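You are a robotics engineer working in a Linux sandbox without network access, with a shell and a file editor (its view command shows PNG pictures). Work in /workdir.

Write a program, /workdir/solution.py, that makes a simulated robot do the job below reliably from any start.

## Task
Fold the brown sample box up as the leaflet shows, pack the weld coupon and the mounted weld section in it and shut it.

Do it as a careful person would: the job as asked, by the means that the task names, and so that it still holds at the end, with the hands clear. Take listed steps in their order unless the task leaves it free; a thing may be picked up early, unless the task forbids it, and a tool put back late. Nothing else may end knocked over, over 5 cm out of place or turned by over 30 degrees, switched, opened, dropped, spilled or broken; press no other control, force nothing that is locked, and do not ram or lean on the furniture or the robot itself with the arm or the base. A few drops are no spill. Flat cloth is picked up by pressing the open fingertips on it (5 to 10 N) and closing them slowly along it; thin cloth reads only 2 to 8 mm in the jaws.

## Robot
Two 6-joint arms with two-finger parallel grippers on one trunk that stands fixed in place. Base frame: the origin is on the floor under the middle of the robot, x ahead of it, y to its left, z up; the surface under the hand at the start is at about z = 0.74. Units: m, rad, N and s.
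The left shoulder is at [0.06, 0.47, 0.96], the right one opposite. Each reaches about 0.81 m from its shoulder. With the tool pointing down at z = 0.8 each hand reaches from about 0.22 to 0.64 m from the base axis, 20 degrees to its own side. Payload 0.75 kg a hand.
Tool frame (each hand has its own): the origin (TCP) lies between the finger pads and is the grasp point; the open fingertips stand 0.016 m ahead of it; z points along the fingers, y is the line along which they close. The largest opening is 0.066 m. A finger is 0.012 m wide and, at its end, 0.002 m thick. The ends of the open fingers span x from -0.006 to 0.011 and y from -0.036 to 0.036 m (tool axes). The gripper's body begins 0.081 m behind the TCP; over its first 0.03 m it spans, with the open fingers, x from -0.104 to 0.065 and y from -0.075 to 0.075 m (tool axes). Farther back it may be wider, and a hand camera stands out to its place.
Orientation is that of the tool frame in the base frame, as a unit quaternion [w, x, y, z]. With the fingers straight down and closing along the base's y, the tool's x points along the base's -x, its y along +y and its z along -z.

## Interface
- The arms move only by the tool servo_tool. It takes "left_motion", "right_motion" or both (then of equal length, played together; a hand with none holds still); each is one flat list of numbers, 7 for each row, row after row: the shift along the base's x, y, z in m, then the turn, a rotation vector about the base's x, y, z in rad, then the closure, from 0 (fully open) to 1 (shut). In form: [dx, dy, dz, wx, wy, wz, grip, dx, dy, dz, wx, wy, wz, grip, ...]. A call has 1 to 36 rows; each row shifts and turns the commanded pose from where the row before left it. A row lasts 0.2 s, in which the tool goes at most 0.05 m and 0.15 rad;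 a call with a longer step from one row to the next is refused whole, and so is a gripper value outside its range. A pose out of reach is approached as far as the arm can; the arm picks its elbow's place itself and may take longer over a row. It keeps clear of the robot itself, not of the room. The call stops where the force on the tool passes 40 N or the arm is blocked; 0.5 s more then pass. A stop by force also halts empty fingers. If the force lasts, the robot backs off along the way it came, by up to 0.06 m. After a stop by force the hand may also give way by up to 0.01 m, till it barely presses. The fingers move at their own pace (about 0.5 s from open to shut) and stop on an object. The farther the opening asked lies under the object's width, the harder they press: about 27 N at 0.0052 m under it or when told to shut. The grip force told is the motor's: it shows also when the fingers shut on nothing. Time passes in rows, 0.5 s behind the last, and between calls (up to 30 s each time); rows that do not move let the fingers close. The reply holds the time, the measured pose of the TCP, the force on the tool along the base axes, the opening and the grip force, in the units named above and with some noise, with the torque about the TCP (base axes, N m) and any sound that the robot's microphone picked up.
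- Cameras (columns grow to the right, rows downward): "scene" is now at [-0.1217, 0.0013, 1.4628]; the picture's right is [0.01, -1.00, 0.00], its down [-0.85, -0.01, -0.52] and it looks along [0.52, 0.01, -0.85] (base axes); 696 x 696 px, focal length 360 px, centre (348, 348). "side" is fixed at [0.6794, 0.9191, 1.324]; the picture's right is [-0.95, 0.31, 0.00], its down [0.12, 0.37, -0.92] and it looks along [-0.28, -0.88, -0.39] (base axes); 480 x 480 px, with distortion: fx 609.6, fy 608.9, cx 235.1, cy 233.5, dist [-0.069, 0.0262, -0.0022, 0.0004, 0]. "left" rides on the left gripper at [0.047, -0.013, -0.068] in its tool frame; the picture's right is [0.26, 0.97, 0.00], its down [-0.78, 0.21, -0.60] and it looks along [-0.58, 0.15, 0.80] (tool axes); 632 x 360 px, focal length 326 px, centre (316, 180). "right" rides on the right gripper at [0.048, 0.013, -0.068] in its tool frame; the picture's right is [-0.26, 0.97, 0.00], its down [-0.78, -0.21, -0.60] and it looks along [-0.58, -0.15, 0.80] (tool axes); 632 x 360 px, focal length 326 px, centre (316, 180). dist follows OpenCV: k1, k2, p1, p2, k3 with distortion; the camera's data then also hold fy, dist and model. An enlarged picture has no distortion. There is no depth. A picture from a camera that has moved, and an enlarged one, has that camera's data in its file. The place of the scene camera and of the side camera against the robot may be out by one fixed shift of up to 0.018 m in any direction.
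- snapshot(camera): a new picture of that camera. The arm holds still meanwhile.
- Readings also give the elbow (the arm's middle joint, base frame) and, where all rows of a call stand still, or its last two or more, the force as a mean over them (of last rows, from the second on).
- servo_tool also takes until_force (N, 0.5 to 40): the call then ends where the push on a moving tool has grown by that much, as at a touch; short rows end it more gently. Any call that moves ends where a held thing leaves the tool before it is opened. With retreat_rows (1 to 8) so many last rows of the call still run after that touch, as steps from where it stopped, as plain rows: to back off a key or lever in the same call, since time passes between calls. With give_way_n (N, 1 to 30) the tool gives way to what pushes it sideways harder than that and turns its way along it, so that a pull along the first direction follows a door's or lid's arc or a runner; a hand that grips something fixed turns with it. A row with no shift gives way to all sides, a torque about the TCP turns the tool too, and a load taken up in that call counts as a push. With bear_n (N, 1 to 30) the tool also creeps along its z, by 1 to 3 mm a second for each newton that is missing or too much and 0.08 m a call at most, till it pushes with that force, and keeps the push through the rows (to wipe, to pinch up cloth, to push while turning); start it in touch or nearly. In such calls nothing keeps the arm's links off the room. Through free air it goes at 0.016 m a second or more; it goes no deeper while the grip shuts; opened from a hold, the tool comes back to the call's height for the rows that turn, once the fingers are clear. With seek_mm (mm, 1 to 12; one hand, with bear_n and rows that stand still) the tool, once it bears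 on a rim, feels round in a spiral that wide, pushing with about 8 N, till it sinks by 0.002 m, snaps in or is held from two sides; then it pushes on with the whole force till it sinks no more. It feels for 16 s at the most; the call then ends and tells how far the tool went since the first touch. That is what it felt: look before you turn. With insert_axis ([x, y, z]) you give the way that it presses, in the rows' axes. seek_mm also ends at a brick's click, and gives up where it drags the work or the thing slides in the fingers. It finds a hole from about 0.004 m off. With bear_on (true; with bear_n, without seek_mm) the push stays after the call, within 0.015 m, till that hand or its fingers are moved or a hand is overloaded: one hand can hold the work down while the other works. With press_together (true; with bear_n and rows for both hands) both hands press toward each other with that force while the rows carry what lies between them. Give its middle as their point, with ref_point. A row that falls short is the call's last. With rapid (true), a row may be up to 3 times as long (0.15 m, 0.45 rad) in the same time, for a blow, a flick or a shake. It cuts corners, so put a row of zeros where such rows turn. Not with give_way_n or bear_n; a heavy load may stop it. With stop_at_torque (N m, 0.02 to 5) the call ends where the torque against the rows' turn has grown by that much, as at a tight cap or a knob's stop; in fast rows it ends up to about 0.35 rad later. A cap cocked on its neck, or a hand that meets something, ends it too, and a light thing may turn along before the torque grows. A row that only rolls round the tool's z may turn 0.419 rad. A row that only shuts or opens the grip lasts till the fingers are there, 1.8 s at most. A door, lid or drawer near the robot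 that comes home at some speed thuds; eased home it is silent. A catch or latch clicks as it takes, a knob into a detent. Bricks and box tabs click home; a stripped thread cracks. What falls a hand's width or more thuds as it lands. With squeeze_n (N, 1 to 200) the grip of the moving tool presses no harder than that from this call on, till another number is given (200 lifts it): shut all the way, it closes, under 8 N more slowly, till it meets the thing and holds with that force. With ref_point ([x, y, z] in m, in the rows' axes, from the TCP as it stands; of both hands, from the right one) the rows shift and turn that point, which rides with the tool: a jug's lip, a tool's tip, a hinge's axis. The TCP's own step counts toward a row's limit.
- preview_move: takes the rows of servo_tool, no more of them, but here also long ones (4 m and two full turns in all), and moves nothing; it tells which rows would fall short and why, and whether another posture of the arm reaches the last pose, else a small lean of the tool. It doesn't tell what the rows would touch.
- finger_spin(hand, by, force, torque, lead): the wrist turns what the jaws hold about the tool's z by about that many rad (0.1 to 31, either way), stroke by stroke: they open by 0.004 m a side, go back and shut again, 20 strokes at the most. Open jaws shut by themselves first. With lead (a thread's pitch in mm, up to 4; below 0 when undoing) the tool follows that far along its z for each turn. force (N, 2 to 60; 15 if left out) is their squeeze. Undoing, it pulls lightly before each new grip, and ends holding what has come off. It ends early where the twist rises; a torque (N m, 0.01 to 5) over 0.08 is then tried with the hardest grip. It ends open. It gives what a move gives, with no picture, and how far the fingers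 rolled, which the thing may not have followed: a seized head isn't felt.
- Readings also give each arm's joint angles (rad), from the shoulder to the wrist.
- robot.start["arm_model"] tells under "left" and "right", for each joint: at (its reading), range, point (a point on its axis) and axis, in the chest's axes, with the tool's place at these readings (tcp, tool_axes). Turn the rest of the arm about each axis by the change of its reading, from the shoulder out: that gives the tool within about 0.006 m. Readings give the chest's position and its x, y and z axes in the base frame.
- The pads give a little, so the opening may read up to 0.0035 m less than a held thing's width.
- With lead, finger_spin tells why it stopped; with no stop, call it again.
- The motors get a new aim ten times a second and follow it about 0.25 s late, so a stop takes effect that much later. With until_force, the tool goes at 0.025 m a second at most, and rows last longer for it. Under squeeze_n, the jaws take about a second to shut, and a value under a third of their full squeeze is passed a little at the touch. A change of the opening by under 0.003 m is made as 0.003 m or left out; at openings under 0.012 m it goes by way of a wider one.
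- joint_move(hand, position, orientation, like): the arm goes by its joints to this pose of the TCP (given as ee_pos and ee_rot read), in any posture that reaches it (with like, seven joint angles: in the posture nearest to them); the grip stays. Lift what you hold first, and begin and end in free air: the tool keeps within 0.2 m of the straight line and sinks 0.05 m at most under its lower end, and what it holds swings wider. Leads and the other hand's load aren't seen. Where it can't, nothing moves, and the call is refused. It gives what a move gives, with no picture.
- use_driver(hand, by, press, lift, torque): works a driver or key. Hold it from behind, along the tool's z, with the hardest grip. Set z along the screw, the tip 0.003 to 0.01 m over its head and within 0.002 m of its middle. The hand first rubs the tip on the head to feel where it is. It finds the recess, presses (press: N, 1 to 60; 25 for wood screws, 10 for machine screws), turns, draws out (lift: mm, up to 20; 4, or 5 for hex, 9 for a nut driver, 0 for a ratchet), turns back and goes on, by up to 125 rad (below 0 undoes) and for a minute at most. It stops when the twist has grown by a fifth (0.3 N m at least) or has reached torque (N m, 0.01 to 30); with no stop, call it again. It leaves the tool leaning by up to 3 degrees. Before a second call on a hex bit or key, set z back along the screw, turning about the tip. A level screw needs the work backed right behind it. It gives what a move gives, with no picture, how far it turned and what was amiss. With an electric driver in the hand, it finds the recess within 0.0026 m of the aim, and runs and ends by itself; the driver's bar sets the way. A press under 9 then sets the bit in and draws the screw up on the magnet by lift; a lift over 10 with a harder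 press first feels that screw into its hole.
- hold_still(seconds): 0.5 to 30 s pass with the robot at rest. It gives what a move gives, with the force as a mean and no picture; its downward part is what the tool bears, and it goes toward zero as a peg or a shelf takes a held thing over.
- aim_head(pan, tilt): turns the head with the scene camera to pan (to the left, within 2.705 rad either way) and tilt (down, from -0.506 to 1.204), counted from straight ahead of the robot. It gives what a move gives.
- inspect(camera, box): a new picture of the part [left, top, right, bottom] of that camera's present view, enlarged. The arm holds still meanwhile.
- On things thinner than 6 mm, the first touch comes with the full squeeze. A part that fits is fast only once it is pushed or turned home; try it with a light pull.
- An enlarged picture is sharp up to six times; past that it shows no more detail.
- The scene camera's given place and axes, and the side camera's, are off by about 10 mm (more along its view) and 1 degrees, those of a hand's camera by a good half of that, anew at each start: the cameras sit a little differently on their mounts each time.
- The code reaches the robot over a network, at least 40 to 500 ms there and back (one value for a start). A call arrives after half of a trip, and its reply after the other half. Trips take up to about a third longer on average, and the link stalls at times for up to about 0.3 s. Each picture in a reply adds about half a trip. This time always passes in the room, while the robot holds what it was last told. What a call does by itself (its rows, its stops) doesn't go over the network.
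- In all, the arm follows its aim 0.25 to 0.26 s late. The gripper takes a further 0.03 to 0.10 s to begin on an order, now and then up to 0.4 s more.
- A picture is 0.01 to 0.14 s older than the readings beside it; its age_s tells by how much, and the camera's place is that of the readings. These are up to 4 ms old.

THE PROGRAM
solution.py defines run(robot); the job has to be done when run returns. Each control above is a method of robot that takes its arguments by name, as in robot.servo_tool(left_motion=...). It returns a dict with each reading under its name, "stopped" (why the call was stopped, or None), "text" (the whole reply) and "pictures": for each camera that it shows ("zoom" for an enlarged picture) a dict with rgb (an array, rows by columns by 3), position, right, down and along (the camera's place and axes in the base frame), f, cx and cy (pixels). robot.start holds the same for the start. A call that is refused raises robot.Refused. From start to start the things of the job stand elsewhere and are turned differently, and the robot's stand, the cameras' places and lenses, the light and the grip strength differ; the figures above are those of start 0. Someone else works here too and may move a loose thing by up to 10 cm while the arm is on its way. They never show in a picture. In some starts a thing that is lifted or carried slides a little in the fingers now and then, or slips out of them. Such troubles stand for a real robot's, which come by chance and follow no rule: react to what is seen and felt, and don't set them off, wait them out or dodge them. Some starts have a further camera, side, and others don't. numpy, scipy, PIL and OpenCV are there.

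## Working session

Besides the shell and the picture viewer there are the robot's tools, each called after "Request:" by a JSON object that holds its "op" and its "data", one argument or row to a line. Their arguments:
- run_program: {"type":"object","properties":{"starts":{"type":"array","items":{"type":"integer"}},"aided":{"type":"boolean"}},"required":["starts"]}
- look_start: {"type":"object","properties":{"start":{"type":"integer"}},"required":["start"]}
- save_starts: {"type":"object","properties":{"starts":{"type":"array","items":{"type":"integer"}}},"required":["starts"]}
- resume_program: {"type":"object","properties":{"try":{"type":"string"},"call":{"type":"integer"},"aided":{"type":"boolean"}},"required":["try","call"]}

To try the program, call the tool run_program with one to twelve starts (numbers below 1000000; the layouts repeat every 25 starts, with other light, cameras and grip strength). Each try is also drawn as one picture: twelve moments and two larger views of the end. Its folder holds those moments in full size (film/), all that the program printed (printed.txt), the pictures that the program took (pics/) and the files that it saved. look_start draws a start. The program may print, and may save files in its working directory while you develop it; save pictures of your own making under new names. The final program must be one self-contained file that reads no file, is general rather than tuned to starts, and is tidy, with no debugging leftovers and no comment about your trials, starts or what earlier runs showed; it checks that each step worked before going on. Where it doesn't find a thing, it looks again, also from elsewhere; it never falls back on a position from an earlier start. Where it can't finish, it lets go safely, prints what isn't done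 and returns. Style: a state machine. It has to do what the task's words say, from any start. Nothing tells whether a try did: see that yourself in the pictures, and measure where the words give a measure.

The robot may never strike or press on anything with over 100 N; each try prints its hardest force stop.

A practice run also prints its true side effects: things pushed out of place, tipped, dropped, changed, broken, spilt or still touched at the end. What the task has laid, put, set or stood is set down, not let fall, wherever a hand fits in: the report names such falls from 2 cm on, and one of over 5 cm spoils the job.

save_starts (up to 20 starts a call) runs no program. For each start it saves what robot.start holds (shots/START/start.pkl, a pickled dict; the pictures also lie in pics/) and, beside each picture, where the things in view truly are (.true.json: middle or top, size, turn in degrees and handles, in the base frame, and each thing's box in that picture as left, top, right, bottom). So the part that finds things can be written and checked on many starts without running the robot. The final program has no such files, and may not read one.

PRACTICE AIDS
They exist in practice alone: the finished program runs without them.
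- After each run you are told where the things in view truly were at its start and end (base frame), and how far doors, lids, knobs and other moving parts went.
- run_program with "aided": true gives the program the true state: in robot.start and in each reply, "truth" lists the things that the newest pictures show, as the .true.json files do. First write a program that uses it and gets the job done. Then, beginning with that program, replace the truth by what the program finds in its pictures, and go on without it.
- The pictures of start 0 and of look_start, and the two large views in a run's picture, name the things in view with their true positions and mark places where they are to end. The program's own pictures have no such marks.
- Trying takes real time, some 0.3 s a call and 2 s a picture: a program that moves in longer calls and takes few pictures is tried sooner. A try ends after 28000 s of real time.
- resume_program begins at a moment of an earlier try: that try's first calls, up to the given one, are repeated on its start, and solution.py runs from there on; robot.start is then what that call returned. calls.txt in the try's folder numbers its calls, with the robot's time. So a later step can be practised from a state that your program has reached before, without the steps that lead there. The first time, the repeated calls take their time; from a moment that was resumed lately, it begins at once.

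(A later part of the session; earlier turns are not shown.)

```bash
cd /workdir/dev; ls -la; wc -l *.py; cat a_geo.py
```

```text
total 160
drwxr-xr-x 3 agent agent  4096 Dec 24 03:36 .
drwxr-xr-x 9 agent agent  4096 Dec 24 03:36 ..
-rw-r--r-- 1 agent agent 13144 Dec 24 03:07 a_geo.py
-rw-r--r-- 1 agent agent  8070 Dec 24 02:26 b_arm.py
-rw-r--r-- 1 agent agent  6923 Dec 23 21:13 base.py
-rw-r--r-- 1 agent agent 10670 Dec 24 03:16 c_plan.py
-rw-r--r-- 1 agent agent 31763 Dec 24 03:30 d_ops.py
-rw-r--r-- 1 agent agent  4516 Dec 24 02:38 dbg.py
-rw-r--r-- 1 agent agent   706 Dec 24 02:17 e13.py
-rw-r--r-- 1 agent agent   540 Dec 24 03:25 e14.py
-rw-r--r-- 1 agent agent   310 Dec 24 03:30 e15.py
-rw-r--r-- 1 agent agent  2050 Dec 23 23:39 fake.py
-rwxr-xr-x 1 agent agent   231 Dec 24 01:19 fk.sh
-rw-r--r-- 1 agent agent  2326 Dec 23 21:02 kin.py
-rwxr-xr-x 1 agent agent   375 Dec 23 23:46 last.sh
-rwxr-xr-x 1 agent agent   137 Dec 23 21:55 mk.sh
-rw-r--r-- 1 agent agent   735 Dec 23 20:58 mont.py
drwxr-xr-x 3 agent agent  4096 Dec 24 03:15 old
-rw-r--r-- 1 agent agent  1188 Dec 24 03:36 p1.py
-rw-r--r-- 1 agent agent  2069 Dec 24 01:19 scan.py
-rw-r--r-- 1 agent agent   549 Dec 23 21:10 tools.py
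-rw-r--r-- 1 agent agent   752 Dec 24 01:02 top.py
-rw-r--r-- 1 agent agent  1607 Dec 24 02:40 why.py
-rw-r--r-- 1 agent agent  2624 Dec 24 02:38 x_common.py
  310 a_geo.py
  164 b_arm.py
  116 base.py
  204 c_plan.py
  564 d_ops.py
   67 dbg.py
   17 e13.py
   12 e14.py
    7 e15.py
   31 fake.py
   47 kin.py
   12 mont.py
   18 p1.py
   31 scan.py
   14 tools.py
   12 top.py
   22 why.py
   47 x_common.py
 1695 total
import re
from itertools import product

import cv2
import numpy as np
from scipy.spatial import ConvexHull
from scipy.spatial.transform import Rotation

MM = 1e-3
TABLE = 0.74
UP = np.array([0.0, 0.0, 1.0])
HANDS = ("left", "right")
rad, deg = np.radians, np.degrees


# ---------------------------------------------------------------- geometry

def unit(v):
    v = np.asarray(v, float)
    return v / np.linalg.norm(v, axis=-1, keepdims=True)


def rot(v):
    return Rotation.from_rotvec(np.array(v, float)).as_matrix()


def rotvec(R):
    return Rotation.from_matrix(np.array(R)).as_rotvec()


def turn(axis, angle):
    """Rotation matrices about the x (0), y (1) or z (2) axis, for one angle or many."""
    c, s = np.cos(angle), np.sin(angle)
    i, j = (axis + 1) % 3, (axis + 2) % 3
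    R = np.zeros(np.shape(angle) + (3, 3))
    R[..., axis, axis] = 1
    R[..., i, i], R[..., j, j], R[..., j, i], R[..., i, j] = c, c, s, -s
    return R


def frame(z, y):
    """Tool orientation with the fingers along z, closing as nearly as may be along y."""
    z = unit(z)
    y = unit(y - z * np.sum(y * z, -1, keepdims=True))
    return np.stack([np.cross(y, z), y, z], -1)


def wrap(angle):
    return (angle + np.pi) % (2 * np.pi) - np.pi


def other(hand):
    return HANDS[hand == "left"]


def outline_points(corners, step):
    corners = np.asarray(corners, float)
    return np.vstack([np.linspace(a, b, max(1, int(np.ceil(np.linalg.norm(b - a) / step))), endpoint=False)
                      for a, b in zip(corners, np.roll(corners, -1, 0))])


class Solid:
    """A convex body: tells how far points lie outside it, and has points of its own."""

    def __init__(self, corners, step=0.015):
        corners = np.asarray(corners, float)
        hull = ConvexHull(corners)
        self.planes = np.unique(hull.equations.round(5), axis=0)
        edges = {tuple(sorted((t[i], t[i - 1]))) for t in hull.simplices for i in range(3)}
        self.points = np.unique(np.vstack([outline_points(corners[list(e)], step) for e in edges]).round(5), axis=0)
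        self.corners = corners

    @classmethod
    def block(cls, xs, ys, zs, step=0.015):
        return cls([(x * MM, y * MM, z * MM) for x in xs for y in ys for z in zs], step)

    def distance(self, points):
        return (points @ self.planes[:, :3].T + self.planes[:, 3]).max(-1)

    def facing(self, point):
        """Directions in which it may be parted from something about this point, and how far it reaches in each."""
        normals = self.planes[self.planes[:, :3] @ point + self.planes[:, 3] > -0.25, :3]
        normals = normals[normals[:, 2] > -0.5]
        between = [a * k + b * (1 - k) for i, a in enumerate(normals) for b in normals[:i] if a @ b > -0.5 for k in (0.25, 0.5, 0.75)]
        directions = unit([*normals, *between])
        return directions, (self.corners @ directions.T).max(0)


# ---------------------------------------------------------------- the arms' shape

SHOULDER = {"left": np.array([0.06, 0.47, 0.96]), "right": np.array([0.06, -0.47, 0.96])}
UPPER_ARM, FOREARM, HAND_LENGTH, ELBOW_SET = np.hypot(0.06, 0.3), 0.3, 0.1997, np.arctan2(0.06, 0.3)
OPENING, TIP = 0.066, np.array([0.0025, 0.0, 0.016])
PLATFORM = Solid.block((-200, 185), (-620, 620), (770, 835), 1)
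PALM = [Solid.block((-37, 37), (-75, 75), (-108, -81)), Solid.block((-32, 32), (-28, 28), (-215, -108), 0.025),
        Solid.block((-104, -37), (-25, 25), (-155, -95), 0.025), Solid.block((37, 66), (-28, 28), (-100, -66), 0.025)]
PALM_POINTS = np.vstack([part.points for part in PALM])
PALM_CORNERS = np.vstack([part.corners for part in PALM])
FINGER = {side: Solid([((2.5 + k * half) * MM, side * y * MM, z * MM) for k in (-1, 1)
                       for z, half, ys in ((16, 5, (0, 2)), (-37, 22, (4, 24)), (-59, 29, (6, 26)), (-81, 29, (6, 26)))
                       for y in ys], 0.006) for side in (-1, 1)}


def fingertip(side, grip):
    """The inner edge of one fingertip (side -1 or 1), or the middle between both (0), in the tool's frame."""
    return TIP + [0, side * OPENING / 2 * (1 - grip), 0]


def finger_points(side, grip):
    return FINGER[side].points + fingertip(side, grip) - TIP


def hand_points(grip):
    return np.vstack([PALM_POINTS, finger_points(-1, grip), finger_points(1, grip)])


def hand_corners(grip):
    return np.vstack([PALM_CORNERS, *(FINGER[side].corners + fingertip(side, grip) - TIP for side in (-1, 1))])


def finger_gap(side, grip, points):
    return FINGER[side].distance(points - fingertip(side, grip) + TIP).min(initial=1)


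def palm_gap(points):
    return min(part.distance(points).min(initial=1) for part in PALM)


def hand_gap(grip, points):
    """How near these points, given in the tool's frame, come to the hand."""
    return min(palm_gap(points), finger_gap(-1, grip, points), finger_gap(1, grip, points))


def forward(hand, q):
    """TCP, orientation, and the six joints' axes and places."""
    waist = turn(2, q[0])
    elbow = SHOULDER[hand] + waist @ turn(1, q[1] + ELBOW_SET)[:, 2] * UPPER_ARM
    fore = waist @ turn(1, q[1] + q[2])
    wrist = elbow + fore[:, 2] * FOREARM
    rolled = fore @ turn(2, q[3])
    R = rolled @ turn(1, q[4]) @ turn(2, q[5])
    axes = np.array([UP, waist[:, 1], waist[:, 1], fore[:, 2], rolled[:, 1], R[:, 2]])
    places = np.array([SHOULDER[hand], SHOULDER[hand], elbow, wrist, wrist, wrist])
    return wrist + R[:, 2] * HAND_LENGTH, R, axes, places


def inverse(hand, p, R):
    """Joint angles for one TCP pose or many; an arm that falls short comes out stretched."""
    w = p - R[..., 2] * HAND_LENGTH - SHOULDER[hand]
    c = np.clip((np.sum(w * w, -1) - UPPER_ARM ** 2 - FOREARM ** 2) / (2 * UPPER_ARM * FOREARM), -1, 1)
    bend = np.arccos(c)
    waist = np.arctan2(w[..., 1], w[..., 0])
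    lean = (np.arctan2(np.hypot(w[..., 0], w[..., 1]), w[..., 2])
            - np.arctan2(FOREARM * np.sin(bend), UPPER_ARM + FOREARM * c))
    M = np.swapaxes(turn(2, waist) @ turn(1, lean + bend), -1, -2) @ R
    return np.stack([waist, lean - ELBOW_SET, bend + ELBOW_SET, np.arctan2(M[..., 1, 2], M[..., 0, 2]),
                     np.arccos(np.clip(M[..., 2, 2], -1, 1)), np.arctan2(M[..., 2, 1], -M[..., 2, 0])], -1)


def jacobian(hand, q, point):
    _, _, axes, places = forward(hand, q)
    return np.vstack([np.cross(axes, point - places).T, axes.T])


def strain(q):
    """Cost of a posture: grows toward a stretched elbow, a straight wrist and the joints' ends."""
    bend, roll, pitch, spin = deg(q[..., 2] - ELBOW_SET), abs(deg(q[..., 3])), deg(q[..., 4]), abs(deg(q[..., 5]))
    cost = 0
    for value, easy, limit in ((deg(q[..., 1]), 58, 66), (bend, 40, 14), (pitch, 26, 8), (pitch, 105, 122),
                               (roll, 120, 166), (spin, 135, 168)):
        x = np.maximum(0, (value - easy) / (limit - easy))
        cost = cost + np.where(x > 1, np.inf, 2 * x ** 2)
    return cost


# ---------------------------------------------------------------- the box's shape

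CARD, FLEX = 0.0028, 7.0


class Panel:
    """One panel of the flat blank, in mm about the floor's middle, with y toward the lid."""

    def __init__(self, parent, out, hinge, corners):
        self.parent, self.out = parent, np.array([*out, 0.0])
        self.axis = np.cross(self.out, UP)
        self.corners = np.array([(x, y, 0.0) for x, y in corners]) * MM
        self.hinge = self.out * hinge * MM
        self.hinge = self.hinge + self.axis * np.mean(self.corners @ self.axis)
        self.length = np.max((self.corners - self.hinge) @ self.out)
        self.width = np.ptp(self.corners @ self.axis)
        self.solid = Solid(np.vstack([self.corners + UP * CARD / 2, self.corners - UP * CARD / 2]), 1)
        middle = self.corners.mean(0)
        self.points = np.vstack([outline_points(middle + (self.corners - middle) * k, step)
                                 for k, step in ((1, 0.007), (0.65, 0.014), (0.3, 0.014))])

    def at(self, out, along=0.0, up=0.0):
        return self.hinge + self.out * out + self.axis * along + UP * up


def make_panels():
    def mirrored(half):
        return half + [(-x, y) for x, y in reversed(half)]

    panels = {
        "floor": Panel(None, (0, 1), 0, mirrored([(91.5, -81.5), (91.5, 81.5)])),
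        "front wall": Panel("floor", (0, -1), 81.5, mirrored([(93, -129.6), (93, -81.5)])),
        "wall top": Panel("front wall", (0, -1), 129.6, mirrored([(89, -136.3), (89, -129.6)])),
        "inner wall": Panel("wall top", (0, -1), 136.3, mirrored(
            [(33.5, -181.2), (33.5, -184.4), (69, -184.4), (69, -181.2), (86.4, -181.2), (89, -136.3)])),
        "back wall": Panel("floor", (0, 1), 81.5, mirrored([(91.5, 81.5), (91.5, 129.7)])),
        "lid": Panel("back wall", (0, 1), 129.7, mirrored([(87.5, 129.7), (87.5, 282.6)])),
        "flap": Panel("lid", (0, 1), 282.6, mirrored([(81.9, 282.6), (70.5, 322.5)]))}
    for name, s in (("right", 1), ("left", -1)):
        def add(part, parent, out, hinge, corners):
            panels[f"{name} {part}"] = Panel(parent, out, hinge, [(s * x, y) for x, y in corners][::s])

        add("side", "floor", (s, 0), 91.5, [(91.5, -78.5), (139.8, -78.5), (139.8, 78.5), (91.5, 78.5)])
        add("front ear", f"{name} side", (0, -1), 78.3,
            [(95, -137.3), (128.2, -137.3), (137.8, -117.5), (137.8, -78.3), (95, -78.3)])
        add("back ear", f"{name} side", (0, 1), 78.3,
            [(95, 78.3), (137.8, 78.3), (137.8, 113.6), (127.7, 133.4), (95, 133.4)])
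        add("wing", "lid", (s, 0), 87, [(87, 135.7), (94.7, 137.4), (103.5, 142.7), (111.2, 152.3), (118.8, 164.6),
                                        (126.9, 179.5), (126.9, 260.5), (87, 275.5)])
    return panels


PANELS = make_panels()


class Box:
    """The box's shape with each crease folded by so many degrees, in a frame that stands under the floor's middle."""

    def __init__(self, angles=None, load=(), R=np.eye(3), p=UP * (TABLE + CARD / 2)):
        self.angles = {**{name: 0.0 for name in PANELS if name != "floor"}, **(angles or {})}
        self.load, self.frames = load, {"floor": (R, p)}

    def folded(self, angles):
        return Box({**self.angles, **angles}, self.load, *self.frames["floor"])

    def rocked(self, angle):
        """The box as it is with the raised lid pressed down by this angle: the crease gives, then the tray rises."""
        give = min(angle, FLEX)
        back, pivot = turn(0, -rad(angle - give)), self.point("lid", PANELS["lid"].hinge)
        R, p = self.frames["floor"]
        return Box({**self.angles, "lid": self.angles["lid"] - give}, self.load, back @ R, pivot + back @ (p - pivot))

    def tipped(self, angle):
        """The box as it is with the back wall flat on the table and the tray turned up by this angle."""
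        back, pivot = turn(0, -rad(angle)), self.point("floor", PANELS["back wall"].hinge)
        R, p = self.frames["floor"]
        return Box({**self.angles, "back wall": angle}, self.load, back @ R, pivot + back @ (p - pivot))

    def frame(self, name):
        if name not in self.frames:
            panel = PANELS[name]
            R, p = self.frame(panel.parent)
            fold = rot(panel.axis * rad(self.angles[name]))
            self.frames[name] = R @ fold, p + R @ (panel.hinge - fold @ panel.hinge)
        return self.frames[name]

    def point(self, name, flat_point):
        R, p = self.frame(name)
        return flat_point @ R.T + p

    def cloud(self, names=PANELS):
        return np.vstack([*(self.point(name, PANELS[name].points) for name in names), *self.load])


def spot(x, y, z=2.8):
    """A place in the box's frame, in mm and with z counted from the table."""
    return np.array([x, y, z]) * MM + UP * TABLE


def flat(x, y, z=1.4):
    """A place on the blank, in mm and with z counted from the middle of the card."""
    return np.array([x, y, z]) * MM


class Place:
    """Where something stands on the table."""

    def __init__(self, x=0.0, y=0.0, yaw=0.0):
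        self.p, self.yaw, self.R = np.array([x, y, 0.0]), yaw, turn(2, yaw)

    def world(self, points):
        return points @ self.R.T + self.p

    def local(self, points):
        return (points - self.p) @ self.R

    def of(self, place):
        """The other place as seen from this one."""
        return Place(*self.local(place.p)[:2], place.yaw - self.yaw)

    def toward(self, goal, share):
        return Place(*(self.p + (goal.p - self.p) * share)[:2], self.yaw + wrap(goal.yaw - self.yaw) * share)

    def apart(self, goal):
        return np.linalg.norm(goal.p - self.p) + 0.15 * abs(wrap(goal.yaw - self.yaw))


class Item:
    """A thing to pack, lying on the table or on the box's floor."""

    def __init__(self, name, place, size, round_, base=TABLE):
        self.name, self.place, self.size, self.round, self.base = name, place, np.array(size), round_, base
        angles = rad(np.arange(0, 360, 45))
        rim = np.c_[np.cos(angles), np.sin(angles)] if round_ else np.array([(1, 1), (1, -1), (-1, -1), (-1, 1)])
        self.solid = Solid([place.world(np.array([*(xy * self.size[:2] / 2), base + z])) for xy in rim for z in (0, self.size[2])], 0.008)
```

```bash
cd /workdir/dev; cat b_arm.py; cat c_plan.py
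```

```text
# ---------------------------------------------------------------- driving the soft arms

STIFFNESS = np.array([65.0, 250.0, 200.0, 60.0, 100.0, 8.0])
SAG = np.array([0.0, 2.07, 1.8, 10.5, 3.5, 0.0]) * 1e-3
STICTION = np.array([1.5, 4.7, 6.3, 2.5, 2.4, 1.9]) * 1e-3
LOAD_STICTION = np.array([0.0, 0.96, 0.0, 0.0, 0.0, 0.0]) * 1e-3


def weight_torque(hand, q):
    _, R, axes, places = forward(hand, q)
    elbow, wrist = places[2], places[3]
    links = ((0.3 * SHOULDER[hand] + 0.7 * elbow, 0.9, 2), ((elbow + wrist) / 2, 1.2, 3), (wrist + R[:, 2] * 0.09, 0.9, 6))
    return sum(np.sum(axes * np.cross(centre - places, -UP * 9.81 * mass), 1) * (np.arange(6) < joints)
               for centre, mass, joints in links)


def joint_steps(corners):
    return np.vstack([np.linspace(a, b, int(np.abs((b - a) / [0.06, 0.07, 0.1, 0.13, 0.13, 0.13]).max()) + 2)[1:]
                      for a, b in zip(corners, corners[1:])])


class Trouble(Exception):
    """A move that cannot be made, or did not go as it should."""


class Arm:
    """One arm. Goals are for a point on the tool, in the work's frame; the command leads them by what friction and load take."""

    def __init__(self, hand, reply):
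        self.hand, self.point, self.work, self.offset = hand, TIP, Place(), np.zeros(3)
        self.read(reply)
        self.grip = float(np.clip(1 - self.width / OPENING, 0, 1))
        self.restart()

    def read(self, reply):
        w, x, y, z = reply[self.hand + "_ee_rot"]
        self.p, self.R = np.array(reply[self.hand + "_ee_pos"]), Rotation.from_quat([x, y, z, w]).as_matrix()
        self.q = inverse(self.hand, self.p, self.R)
        self.force, self.width = np.array(reply[self.hand + "_force"]), reply[self.hand + "_gripper_width"]

    def restart(self):
        """Reckons anew what the arm is commanded to, from where it rests and what it bears."""
        self.goal, self.push, self.lag, self.bias = (self.p, self.R), np.zeros(3), np.zeros(6), np.zeros(6)
        self.command = self.command_for(self.q, -UP * max(0, self.force[2] - 3))

    def command_for(self, q, push):
        p, R = self.goal
        weight = weight_torque(self.hand, q)
        lead = ((STICTION + LOAD_STICTION * abs(weight)) * self.lag - SAG * weight
                + jacobian(self.hand, q, p + R @ self.point)[:3].T @ push / STIFFNESS)
        lead = self.bias + jacobian(self.hand, q, p) @ lead
        return p + lead[:3], rot(lead[3:]) @ R

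    @property
    def tip(self):
        return self.work.local(self.p + self.R @ self.point + self.offset)

    @property
    def aim(self):
        return self.work.local(self.goal[0] + self.goal[1] @ self.point + self.offset)

    @property
    def error(self):
        return self.tip - self.aim

    def register(self):
        """In free air, takes what is left of the error as a mistake about the pose that the robot was commanded to."""
        self.command = (self.command[0] + self.p - self.goal[0], self.command[1] @ self.goal[1].T @ self.R)
        self.goal = (self.p, self.R)

    def anchor(self, mask=np.eye(3)):
        """Takes the place where the tool has been stopped as its goal."""
        self.goal = (self.goal[0] + self.work.R @ mask @ self.error, self.goal[1])

    def correct(self, gain=0.9, mask=np.eye(3)):
        twist = rotvec(self.goal[1] @ self.R.T) * gain
        self.bias = self.bias + np.r_[-gain * self.work.R @ mask @ self.error - np.cross(twist, self.R @ self.point), twist]

    def joint_way(self, goals, grip):
        """Waypoints that carry the arm through these joint angles, along straight lines in joint space."""
        poses = [forward(self.hand, q)[:2] for q in joint_steps([inverse(self.hand, *self.goal), *goals])]
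        return [dict(to=self.work.local(p + R @ self.point + self.offset), R=self.work.R.T @ R, grip=grip, step=0.05)
                for p, R in poses]

    def rows(self, way):
        """Rows for a list of waypoints (to, R, grip, push, and step or rows to pace them), each with its waypoint's number and the state after it."""
        rows = []
        q = inverse(self.hand, *self.goal)
        for number, w in enumerate(way):
            R, push, grip = self.goal[1], self.push, self.grip
            start = self.goal[0] + R @ self.point
            shift = self.work.R @ (w["to"] - self.aim) if "to" in w else np.zeros(3)
            swing = rotvec(self.work.R @ w["R"] @ R.T) if "R" in w else np.zeros(3)
            n = int(max(w.get("rows", 1), np.ceil(np.linalg.norm(shift) / w.get("step", 0.04) - 1e-6),
                        np.ceil(np.linalg.norm(swing) / 0.13 - 1e-6)))
            for k in np.arange(1, n + 1) / n:
                tip, Rk = start + shift * k, rot(swing * k) @ R
                self.goal = (tip - Rk @ self.point, Rk)
                self.push = push + (w.get("push", push) - push) * k
                self.grip = grip + (w.get("grip", grip) - grip) * k
                before, q = q, inverse(self.hand, *self.goal)
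                self.lag = np.clip(self.lag + (q - before) / 0.003, -1, 1)
                if "heading" in w:
                    motion = np.linalg.pinv(jacobian(self.hand, q, tip), 0.01) @ np.r_[self.work.R @ w["heading"], 0, 0, 0]
                    self.lag = np.clip(motion * 2, -1, 1)
                command = self.command_for(q, self.work.R @ self.push)
                d, r = command[0] - self.command[0], rotvec(command[1] @ self.command[1].T)
                parts = int(max(1, np.ceil(np.linalg.norm(d) / 0.0495), np.ceil(np.linalg.norm(r) / 0.149)))
                self.command = command
                rows += [([*d / parts, *r / parts, np.clip(self.grip, 0, 1)], number, (self.goal, self.push, self.grip))] * parts
        return rows


class Body:
    """Both arms, and the calls that move them."""

    def __init__(self, robot):
        self.robot = robot
        self.arms = {hand: Arm(hand, robot.start) for hand in HANDS}
        self.sounds = ""

    def move(self, ways, holding=False, retries=4, **options):
        """Plays the hands' waypoints together. Card that merely brushes both fingers and then leaves them does not end the move."""
        rows = {hand: self.arms[hand].rows(way) for hand, way in ways.items()}
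        count = max(map(len, rows.values())) + 1
        for r in rows.values():
            r += [([0.0] * 6 + r[-1][0][6:], *r[-1][1:])] * (count - len(r))
        for first in range(0, count, 36):
            reply = self.robot.servo_tool(**{hand + "_motion": [float(x) for row in r[first:first + 36] for x in row[0]]
                                             for hand, r in rows.items()}, **options)
            self.update(reply, ways)
            if not reply["stopped"]:
                continue
            row, rest = re.search(r"row (\d+).*the held thing left", reply["stopped"]), {}
            for hand, arm in self.arms.items():
                last, bias = dict(to=arm.aim, R=arm.work.R.T @ arm.goal[1], grip=arm.grip, push=arm.push), arm.bias
                arm.restart()
                if row and retries and not holding:
                    arm.bias, rest[hand] = bias, [last]
                    if hand in ways:
                        _, number, (arm.goal, arm.push, arm.grip) = rows[hand][min(first + int(row[1]), count) - 1]
                        rest[hand] = ways[hand][number:] + [last]
            if not rest:
                raise Trouble(reply["stopped"])
            return self.move(rest, holding, retries - 1, **options)

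    def update(self, reply, hands=()):
        for arm in self.arms.values():
            arm.read(reply)
        self.sounds += reply["text"]

    def settle(self, *hands, within=0.001, tries=3):
        for _ in range(tries):
            astray = [hand for hand in hands if np.linalg.norm(self.arms[hand].error) > within]
            if not astray:
                return
            for hand in astray:
                self.arms[hand].correct()
            self.move({hand: [{}] for hand in astray})

    def wait(self, seconds):
        self.update(self.robot.hold_still(seconds=seconds))


# ---------------------------------------------------------------- choosing how to hold the hands

HOVER, WORST = 0.10, 8.0
HOME = {hand: inverse(hand, np.array([0.27, s * 0.42, 1.03]), frame(-UP, np.array([s * 0.2, 1.0, 0.0])))
        for hand, s in (("left", 1), ("right", -1))}


def tool_directions(tilts, step=15):
    return np.array([[np.sin(t) * np.cos(a), np.sin(t) * np.sin(a), -np.cos(t)]
                     for t in rad(tilts) for a in rad(np.arange(0, 360 if t else 1, step))])


AROUND = np.array([[np.cos(e) * np.cos(a), np.cos(e) * np.sin(a), np.sin(e)]
                   for e in rad(np.arange(-48, 49, 12)) for a in rad(np.arange(0, 360, 12))])


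def any_roll(directions, step=30):
    return np.array([frame(z, np.array([0.0, 1.0, 0.0])) @ turn(2, a)
                     for z in directions for a in rad(np.arange(0, 360, step))])


def overhang(R, side, grip):
    """How far the lowest corner of a fingertip lies under its inner edge."""
    corners = np.vstack([FINGER[s].corners - TIP for s in ((side,) if side else (-1, 1))])
    return -(corners @ R[2]).min()


def crowding(gap, wanted):
    return np.where(gap < 0, np.inf, 4 * np.maximum(0, 1 - gap / wanted) ** 2)


def forearm(hand, q):
    return np.linspace(*forward(hand, q)[3][2:4], 6)


class Room:
    """The table's edges, each an outward normal and an offset, and the things that stand around."""

    def __init__(self, edges=((0, 0, -1),), things=()):
        self.edges, self.things = np.array(edges, float), [PLATFORM, *things]

    def inside(self, points):
        """How far these points lie within the table's edges."""
        return -(points[..., :2] @ self.edges[:, :2].T + self.edges[:, 2]).max(-1)

    def gap(self, points):
        return min(thing.distance(points).min() for thing in self.things)


class Stroke:
    """One way for a hand to do a piece of work: a path for one fingertip or for the middle between both (side 0).

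    The orientation and the grip are given once, or for each step of the path.
    """

    def __init__(self, R, side, grip, path, cost=0.0, **details):
        self.turns, self.grips = np.reshape(R, (-1, 3, 3)), np.atleast_1d(grip)
        self.R, self.side, self.grip, self.path, self.cost = self.turns[0], side, self.grips[0], np.array(path), cost
        self.point = fingertip(side, self.grip)
        self.tcps = self.path - (self.turns @ np.array([fingertip(side, g) for g in self.grips])[..., None])[..., 0]
        self.__dict__.update(details)


class Choices:
    """The strokes that one hand may choose from. For each step of their paths, `boxes` has the box as it will then be."""

    def __init__(self, strokes, boxes, touched, brushing=False):
        self.strokes = list(strokes)
        self.paths = np.array([k.path for k in self.strokes])
        steps = np.r_[np.arange(len(boxes)), 0, -1]
        self.tcps = np.array([k.tcps[steps] for k in self.strokes])
        self.tcps[:, -2:] += UP * HOVER
        self.R, self.grips = np.array([k.turns for k in self.strokes]), self.strokes[0].grips
        if self.R.shape[1] > 1 or len(self.grips) > 1:
            self.R, self.grips = self.R[:, steps % self.R.shape[1]], self.grips[steps % len(self.grips)]
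        self.corners = (np.array([hand_corners(g) for g in self.grips]) @ np.swapaxes(self.R, -1, -2)).astype(np.float32)
        low = (self.corners[:, :, :len(PALM_CORNERS), 2].min(2) + self.tcps[..., 2]).min(1) - TABLE
        self.cost = np.array([k.cost for k in self.strokes]) + crowding(low - 0.004, 0.02)
        self.clouds = [(box.cloud(), box.cloud([n for n in PANELS if n not in touched])) for box in boxes]
        if brushing:
            self.clouds[1:] = [(rest, rest) for _, rest in self.clouds[1:]]
        self.checked = np.zeros(len(self.strokes), bool)

    def extent(self, directions, steps, which=slice(None)):
        """How far the hand reaches in each direction during these steps."""
        directions = directions.T.astype(np.float32)
        return ((self.corners[which] @ directions).max(2) + self.tcps[which].astype(np.float32) @ directions)[:, steps].max(1)

    def check_box(self, i):
        """Adds the cost of coming near the box, on the way down, at work and on the way up, and returns it."""
        k, palm, finger = self.strokes[i], np.inf, np.inf
        for j, up in [(j, 0) for j in range(len(k.path))] + [(j, up) for j in (0, -1) for up in (0.3, 0.7)]:
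            R, grip = k.turns[j % len(k.turns)], k.grips[j % len(k.grips)]
            whole, rest = ((cloud - k.tcps[j] - UP * HOVER * up) @ R for cloud in self.clouds[j])
            whole, rest = (cloud[(abs(cloud - [-0.02, 0, -0.07]) < [0.11, 0.1, 0.1]).all(1)] for cloud in (whole, rest))
            palm = min(palm, palm_gap(whole))
            finger = min(finger, *(finger_gap(side, grip, rest if k.side in (0, side) else whole) for side in (-1, 1)))
        extra = crowding(palm - 0.003, 0.02) + crowding(finger - 0.002, 0.008)
        self.cost[i] += extra
        self.checked[i] = True
        return extra

    def costs(self, hand, places, room):
        """The cost of each stroke with the box at each of these places in turn, and the joint angles along it."""
        cost = self.cost.copy()
        tcps = np.stack([place.world(self.tcps) for place in places], 1)
        R = np.array([place.R for place in places])[:, None] @ self.R[:, None]
        wrists = tcps - R[..., 2] * HAND_LENGTH - SHOULDER[hand]
        cost[np.sum(wrists * wrists, -1).max((1, 2)) > (UPPER_ARM + FOREARM) ** 2] = np.inf
        near = cost < WORST
        q = np.zeros(tcps.shape[:3] + (6,))
        q[near] = inverse(hand, tcps[near], R[near])
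        strains = strain(q[near]).max(1)
        cost[near] += np.maximum(strains[:, :-2].max(1), 0.3 * strains[:, -2:].max(1))
        chain = q[:, :, np.r_[-2, np.arange(q.shape[2] - 2), -1]]
        for axis in (1, 2):
            cost[abs(np.diff(chain, axis=axis)).max((1, 2, 3), initial=0) > 1.3] = np.inf
        near, gap = cost < WORST, np.inf
        paths = self.paths[near]
        for place in places:
            gap = np.minimum(gap, np.where(paths[..., 2] < TABLE + 0.012, room.inside(place.world(paths)) - 0.01, 1).min(1))
            for thing in room.things:
                directions, extent = thing.facing(place.p + UP * (TABLE + 0.1))
                apart = place.p @ directions.T - extent - self.extent(-directions @ place.R, slice(None), near)
                gap = np.minimum(gap, apart.max(1))
        cost[near] += crowding(gap - 0.006, 0.025)
        return cost, q


class Plan:
    def __init__(self, cost=np.inf, hand=None, worker=None, holder=None):
        self.cost, self.hand, self.worker, self.holder = cost, hand, worker, holder
        self.strokes = {hand: worker, other(hand): holder} if holder else {hand: worker}


class Job:
    """A piece of work for a working hand and a holding hand, planned in the box's frame.

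    Each of the phases names the steps of the worker's and of the holder's path that take place at the same time.
    """

    def __init__(self, workers, holders=None, phases=((slice(None), slice(None)),)):
        self.workers, self.holders = workers, holders
        gaps = np.full((len(workers.strokes), 1), np.inf)
        for steps, held in phases if holders else ():
            reach = holders.extent(-AROUND, held)
            gaps = np.minimum(gaps, [-(reach + row).min(1) for row in workers.extent(AROUND, steps)])
        self.together = crowding(gaps - 0.008, 0.025).astype(np.float32)
        cloud = np.vstack([whole for choices in (workers, holders) if choices for whole, _ in choices.clouds])
        self.sweep = cloud[np.unique((cloud / 0.012).round(), axis=0, return_index=True)[1]]

    def standing(self, room, place):
        """The cost of the box itself standing here."""
        return crowding(room.gap(place.world(self.sweep)) - 0.002, 0.012) + crowding(room.inside(place.p) - 0.03, 0.05)

    def plan(self, room, *places, limit=WORST):
        """The best pair of strokes; the cost is infinite where there is none under the limit."""
        best, standing = Plan(), max(self.standing(room, place) for place in places)
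        for hand in HANDS if standing < limit else ():
            work, joints = self.workers.costs(hand, places, room)
            work += standing
            if work.min() >= limit:
                continue
            hold, held = np.zeros(1), np.broadcast_to(HOME[other(hand)], (1, 1, 3, 6))
            if self.holders:
                hold, held = self.holders.costs(other(hand), places, room)
            rows, columns = np.flatnonzero(work < limit - hold.min()), np.flatnonzero(hold < limit - work.min())
            total = self.together[np.ix_(rows, columns)] + work[rows, None] + hold[columns]
            while total.size and total.min() < limit:
                row, column = np.unravel_index(total.argmin(), total.shape)
                i, j = rows[row], columns[column]
                if not self.workers.checked[i]:
                    total[row] += self.workers.check_box(i)
                elif self.holders and not self.holders.checked[j]:
                    total[:, column] += self.holders.check_box(j)
                elif arms_clear({hand: joints[i], other(hand): held[j]}, room):
                    limit = total[row, column]
                    best = Plan(limit, hand, self.workers.strokes[i], self.holders and self.holders.strokes[j])
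                else:
                    total[row, column] = np.inf
        return best

    def best_place(self, room, choices):
        """Of these places, each with a cost of its own, the one where the job goes best even if the box ends up a little off."""
        best = (WORST, None)
        for place, extra in sorted(choices, key=lambda choice: choice[1]):
            if extra >= best[0]:
                break
            cost = self.plan(room, place, limit=best[0] - extra).cost
            for shift in ((0.01, 0, 0.04), (-0.01, 0, -0.04), (0, 0.012, -0.04), (0, -0.012, 0.04)):
                if cost + extra < best[0]:
                    off = Place(*(np.r_[place.p[:2], place.yaw] + shift))
                    cost = max(cost, self.plan(room, off, limit=best[0] - extra).cost)
            if cost + extra < best[0]:
                best = (cost + extra, place)
        return best


def arms_clear(joints, room):
    """Whether the forearms keep off each other and off the things around."""
    left, right = (np.vstack([forearm(hand, q) for q in joints[hand][[0, -1], [0, -3]]]) for hand in HANDS)
    return np.linalg.norm(left[:, None] - right, axis=-1).min() > 0.11 and room.gap(np.vstack([left, right])) > 0.05
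```

```bash
cd /workdir/dev; sed -n 1,290p d_ops.py
```

```text
# ---------------------------------------------------------------- the moves that the jobs are made of

VERTICAL = np.diag([0.0, 0.0, 1.0])
CREASE = 1.4


class Hands(Body):
    def __init__(self, robot):
        super().__init__(robot)
        self.room, self.obstacle = Room(), np.zeros((1, 3))

    def work_at(self, place, box):
        for arm in self.arms.values():
            arm.work = place
        self.obstacle = place.world(box.cloud())

    def clearance(self, hand, steps, grip):
        gap, points = np.inf, hand_points(grip)
        for q in steps:
            p, R = forward(hand, q)[:2]
            gap = min(gap, self.room.gap(points @ R.T + p), self.room.gap(forearm(hand, q)) - 0.04,
                      hand_gap(grip, (self.obstacle - p) @ R), (points @ R[2]).min() + p[2] - TABLE)
        return gap

    def travel(self, goals):
        """Takes the arms to these joint angles and grips, arching the shoulder as far as is needed to pass over things."""
        ways = {}
        for hand, (goal, grip) in goals.items():
            arm = self.arms[hand]
            start = inverse(hand, *arm.goal)
            routes = []
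            for arch in (0, 0.15, 0.3, 0.45):
                up = np.array([0, -arch, 0, 0, 0, 0])
                route = [start + (goal - start) * share + up for share in (0.1, 0.9) if arch] + [goal]
                routes.append((min(0.04, self.clearance(hand, joint_steps([start, *route])[1:-1:2], grip)) - 0.01 * arch, route))
                if routes[-1][0] > 0.03:
                    break
            ways[hand] = arm.joint_way(max(routes, key=lambda r: r[0])[1], grip)
        self.move(ways)

    def home(self, *hands):
        hands = hands or HANDS
        self.travel({hand: (HOME[hand], self.arms[hand].grip) for hand in hands})
        astray = [hand for hand in hands if np.linalg.norm(self.arms[hand].error) > 0.004]
        if astray:
            self.move({hand: self.arms[hand].joint_way([HOME[hand] - 0.06, HOME[hand]], self.arms[hand].grip) + [{}]
                       for hand in astray})
            for hand in astray:
                self.arms[hand].register()

    def hover(self, strokes):
        goals = {}
        for hand, k in strokes.items():
            arm = self.arms[hand]
            arm.point = k.point
            goals[hand] = inverse(hand, arm.work.world(k.tcps[0] + UP * HOVER) - arm.offset, arm.work.R @ k.R), k.grip
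        self.travel(goals)

    def let_go(self, *hands, by=UP * 0.02):
        for hand in hands:
            self.arms[hand].anchor()
            self.arms[hand].bias = np.zeros(6)
        self.move({hand: [dict(push=np.zeros(3), rows=2, heading=unit(by)), dict(to=self.arms[hand].aim + by, step=0.01)]
                   for hand in hands})

    def leave(self, *hands):
        aims = {hand: self.arms[hand].aim for hand in hands}
        self.move({hand: [dict(to=aim + UP * max(0, TABLE + HOVER + 0.02 - aim[2]))] for hand, aim in aims.items()})
        self.home(*hands)

    def touch(self, spots):
        """Lowers the fingertips till they rest on what lies at these places."""
        self.move({hand: [dict(to=at + UP * 0.03), dict(to=at + UP * 0.008, step=0.011)] for hand, at in spots.items()})
        self.settle(*spots, within=0.0015, tries=1)
        sinking = dict(spots)
        for depth in np.arange(-0.002, 0.018, 0.003):
            before = {hand: self.arms[hand].tip[2] for hand in sinking}
            self.move({hand: [dict(to=at - UP * depth, step=0.004, heading=-UP)] for hand, at in sinking.items()})
            sinking = {hand: at for hand, at in sinking.items()
                       if depth < 0 or self.arms[hand].error[2] < 0.002 or before[hand] - self.arms[hand].tip[2] > 0.001}
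            if not sinking:
                break
        for hand in spots:
            self.arms[hand].anchor(VERTICAL)

    def press(self, hand, at, force):
        self.touch({hand: at})
        self.move({hand: [dict(push=-force * UP, rows=3, heading=-UP)]})

    def meet_edge(self, hand, way, force):
        """Slides a fingertip lightly along the table till it pushes on an edge with this force."""
        arm, hold = self.arms[hand], self.arms[other(hand)].push
        start = arm.tip
        self.move({hand: [dict(push=-UP, heading=UP, rows=2)]})
        for share in (0.15, 0.3, 0.5, 0.75, 1, 1, 1, 1):
            gone = (arm.tip - start) @ way
            self.move({hand: [dict(to=start + way * (gone + 0.0015), heading=way, rows=2, push=force * share * way - UP)],
                       other(hand): [dict(push=hold - 0.5 * force * share * way, rows=2)]})
            if (arm.tip - start) @ way > 0.02:
                break
            if share == 1 and (arm.tip - start) @ way - gone < 0.0007:
                return
        raise Trouble("the fingertip found no edge")

    def sweep(self, hand, waypoint, angles, hold, back):
        """Carries a fingertip round a crease, holds it there so that the crease sets, and goes back."""
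        arm = self.arms[hand]
        for a, b in zip(angles, angles[1:]):
            self.move({hand: [waypoint(x, 1) for x in ((a + b) / 2, b)]})
            arm.correct(0.7)
        self.settle(hand)
        self.wait(hold)
        arm.bias = arm.bias * 0.5
        self.move({hand: [waypoint(x, 0.8 - k / 5) for k, x in enumerate(np.linspace(angles[-1], back, 6)[1:])]})


# ---------------------------------------------------------------- the jobs

PRESSING = any_roll(tool_directions((0, 15, 30, 42), 30))


def pressing(routes, boxes, touched=("floor", "lid", "back wall")):
    """Choices that bring the shut fingertips along one of these routes, each a list of places and a cost."""
    return Choices((Stroke(R, 0, 1.0, path + lift, cost + 1.5 * (1 + R[2, 2]))
                    for R in PRESSING for lift in [UP * overhang(R, 0, 1.0)] for path, cost in routes), boxes, touched)


def lifting_orientations(out):
    """Orientations in which one finger's inner face looks at an edge, leaning back from it a little."""
    for lean in (12, 20, 30):
        c, s = np.cos(rad(lean)), np.sin(rad(lean))
        face, down = UP * s - out * c, -UP * c - out * s
        for skew in (0, 14, -14, 28, -28):
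            for side in (-1, 1):
                yield frame(rot(face * rad(skew)) @ down, -side * face), side, ((lean - 14) / 18) ** 2 + (skew / 28) ** 2


def ramp_orientations(axis, inward, least):
    """Orientations in which one open finger's inner face is a ramp under an edge that runs along this axis."""
    for z in tool_directions((22, 28, 35, 42, 50)):
        face = unit(np.cross(z, axis))
        face = face * np.sign(face[2])
        lean = deg(np.arcsin(face[2]))
        if z @ inward > 0 and least <= lean <= 62:
            for side in (-1, 1):
                yield frame(z, -side * face), side, lean, max(0, (least + 20 - lean) / 16) ** 2 + 0.8 * (z @ axis) ** 2


class Drag(Job):
    """Slides the box over the table under the fingertips of both hands."""

    def __init__(self, box):
        front = [(np.array([spot(x, y)]), (y + 158) / 100) for x in (-40, 0, 40) for y in (-158, -106)]
        ys = (106,) if box.angles["lid"] > 5 else (106, 200)
        rear = [(np.array([spot(x, y)]), (ys[-1] - y) / 200) for x in (-40, 0, 40) for y in ys]
        super().__init__(pressing(front, [box], ("floor", "front wall", "wall top", "inner wall")), pressing(rear, [box]))

    def perform(self, hands, hand, worker, holder, goal):
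        strokes, start = {hand: worker, other(hand): holder}, hands.arms[hand].work
        hands.touch({h: k.path[0] for h, k in strokes.items()})
        hands.move({h: [dict(push=-10 * UP, rows=3)] for h in HANDS})
        spots = {h: hands.arms[h].tip for h in HANDS}
        steps = [start.toward(goal, share) for share in np.linspace(0, 1, 2 + int(start.apart(goal) / 0.03))]
        ways = {h: [] for h in HANDS}
        for a, b in zip(steps, steps[1:]):
            for h, at in spots.items():
                before, after = start.local(a.world(at)), start.local(b.world(at))
                ways[h].append(dict(to=after, R=start.R.T @ b.R @ strokes[h].R, rows=3, push=-10 * UP + 3 * unit(after - before)))
        hands.move(ways)
        for h in HANDS:
            hands.arms[h].correct(0.8, np.eye(3) - VERTICAL)
        hands.move({h: [dict(rows=3)] for h in HANDS})
        hands.let_go(*HANDS)


class Carry(Job):
    """Pinches a standing wall and slides the box by it."""

    def __init__(self, box, walls):
        strokes = []
        for name in walls:
            normal = box.frame(name)[0][:, 2]
            for along in (-0.04, 0, 0.04):
                at = box.point(name, PANELS[name].at(0.028, along, 0.0034 * (name == "front wall")))
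                for skew in (0, 15, -15, 30, -30):
                    z = rot(normal * rad(skew)) @ -(box.frame(name)[0] @ PANELS[name].out)
                    strokes += [Stroke(frame(z, side * normal), 0, 0.4, [at], (skew / 30) ** 2) for side in (-1, 1)]
        super().__init__(Choices(strokes, [box], (*walls, "wall top", "inner wall")))

    def perform(self, hands, hand, worker, holder, goal):
        arm, start = hands.arms[hand], hands.arms[hand].work
        hands.move({hand: [dict(to=worker.path[0], step=0.03)]})
        hands.settle(hand, within=0.002, tries=1)
        hands.move({hand: [dict(grip=1.0, rows=3)]})
        steps = [start.toward(goal, share) for share in np.linspace(0, 1, 2 + int(start.apart(goal) / 0.03))[1:]]
        hands.move({hand: [dict(to=start.local(b.world(worker.path[0])) + UP * 0.002, R=start.R.T @ b.R @ worker.R) for b in steps]})
        hands.settle(hand, within=0.003, tries=1)
        hands.move({hand: [dict(grip=0.4, rows=2)]})


class RaiseLid(Job):
    """Lifts the flap's edge by friction, so that the lid's crease sets a little folded and the box can rock on it."""

    TOP, FORCE = 58, 8.0

    def __init__(self, box):
        flap = PANELS["flap"]
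        self.out, self.radius = flap.out, flap.length + PANELS["lid"].length
        boxes = [box.folded({"lid": a}) for a in (0, self.TOP / 2, self.TOP)]
        edges = {along: np.array([b.point("flap", flap.at(flap.length, along)) for b in boxes]) for along in (-0.04, 0, 0.04)}
        workers = (Stroke(R, side, 0.0, edge + UP * (overhang(R, side, 0) - CARD / 2), cost + (along / 0.08) ** 2)
                   for R, side, cost in lifting_orientations(self.out) for along, edge in edges.items())
        routes = [(np.array([spot(x, 103)]), abs(x) / 80) for x in (-45, 0, 45)]
        super().__init__(Choices(workers, boxes, ("flap",)), pressing(routes, boxes[-1:]))

    def perform(self, hands, hand, worker, holder):
        arm, out = hands.arms[hand], self.out
        hands.press(other(hand), holder.path[0], 20)
        hands.touch({hand: worker.path[0] + out * 0.008})
        hands.meet_edge(hand, -out, self.FORCE)
        hinge = arm.tip - out * self.radius
        for stage in np.split(rad(np.linspace(0, self.TOP, 25)[1:]), 4):
            radii = np.outer(np.cos(stage), out) + np.outer(np.sin(stage), UP)
            hands.move({hand: [dict(to=hinge + r * self.radius, push=-self.FORCE * r) for r in radii]})
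            if (arm.tip - hinge) @ radii[-1] < self.radius - 0.012:
                raise Trouble("the lid's edge slipped off the fingertip")
        hands.wait(3)
        hands.move({hand: [dict(push=np.zeros(3), rows=3, heading=out)], other(hand): [dict(push=-20 * UP, rows=3)]})
        hands.let_go(hand, by=out * 0.05 + UP * 0.02)
        hands.let_go(other(hand))


class FoldOver(Job):
    """Rocks the box on its raised lid to get a finger under a flat panel, then folds that panel up and over."""

    def __init__(self, box, name, top, hold=8):
        self.name, self.top, self.hold = name, top, hold
        panel = self.panel = PANELS[name]
        self.on_lid, lid = panel.parent == "lid", box.angles["lid"]
        whole_front = name == "front wall"
        length = 0.0997 if whole_front else panel.length
        self.radius, self.down = length - 0.013, box.rocked(lid) if self.on_lid else box
        tilt = deg(np.arcsin(0.026 / abs(panel.at(length)[1] - PANELS["lid"].hinge[1])))
        rocked = box.rocked(np.clip(lid - tilt if self.on_lid else tilt + FLEX, 0, lid))
        angles = np.linspace(0, top, 5)[1:]
        boxes = [rocked, rocked] + [self.down.folded({name: a}) for a in angles]
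        workers = []
        for along in (-0.03, 0, 0.03):
            under = np.array([self.down.point(panel.parent, panel.at(d, along, -CARD / 2)) for d in (length + 0.012, self.radius)])
            arc = [self.place(a, along) for a in angles]
            for R, side, lean, cost in ramp_orientations(panel.axis, -panel.out, 18 if whole_front else 28):
                workers.append(Stroke(R, side, 0.0, [*(under + UP * overhang(R, side, 0)), *arc],
                                      cost + (along / 0.06) ** 2, lean=lean, along=along))
        touched = (name, "inner wall", *(n for n, p in PANELS.items() if p.parent == name))
        routes = []
        for a in (0.015, -0.03):
            for b in (-0.035, 0, 0.035):
                at = PANELS[panel.parent].corners.mean(0) + UP * CARD / 2 + panel.out * a + panel.axis * b
                first = at if self.on_lid else flat(0, 205)
                routes.append((np.array([box.point("lid", first), rocked.point("lid", first), self.down.point(panel.parent, at)]),
                               ((a - 0.015) / 0.07) ** 2 + (b / 0.07) ** 2))
        super().__init__(Choices(workers, boxes, touched), pressing(routes, [box, rocked, boxes[-1]]),
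                         (([0, 1, -2], slice(None)), (slice(0, -2), [2])))

    def place(self, angle, along):
        return self.down.folded({self.name: angle}).point(self.name, self.panel.at(self.radius, along, -0.0024))

    def perform(self, hands, hand, worker, holder):
        helper, out = other(hand), self.panel.out
        hands.move({helper: [dict(to=holder.path[0] + UP * 0.012), dict(to=holder.path[1], step=0.008)]})
        hands.settle(helper, tries=1)
        hands.touch({hand: worker.path[0]})
        level = UP * (hands.arms[hand].tip[2] - worker.path[0][2])
        outside, under = worker.path[:2] + level
        hands.move({hand: [dict(to=outside + UP * 0.002, heading=UP), dict(to=under + UP * 0.002, step=0.008)]})
        hands.settle(hand, within=0.0015, tries=1)
        hands.move({hand: [dict(to=under, push=-6 * UP, rows=2)]})
        if not self.on_lid:
            hands.move({helper: [dict(to=holder.path[0], step=0.008), dict(to=holder.path[0] + UP * 0.035),
                                 dict(to=holder.path[2] + UP * 0.07)]})
        hands.press(helper, holder.path[2], 26)

        def waypoint(angle, load):
            normal = rad(max(angle, 85 - worker.lean))
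            force = load * CREASE * self.panel.width / self.radius
            return dict(to=self.place(angle, worker.along) + level, push=force * (UP * np.cos(normal) - out * np.sin(normal)), rows=2)

        hands.sweep(hand, waypoint, np.linspace(0, self.top, 8), self.hold, self.top * 0.45)
```

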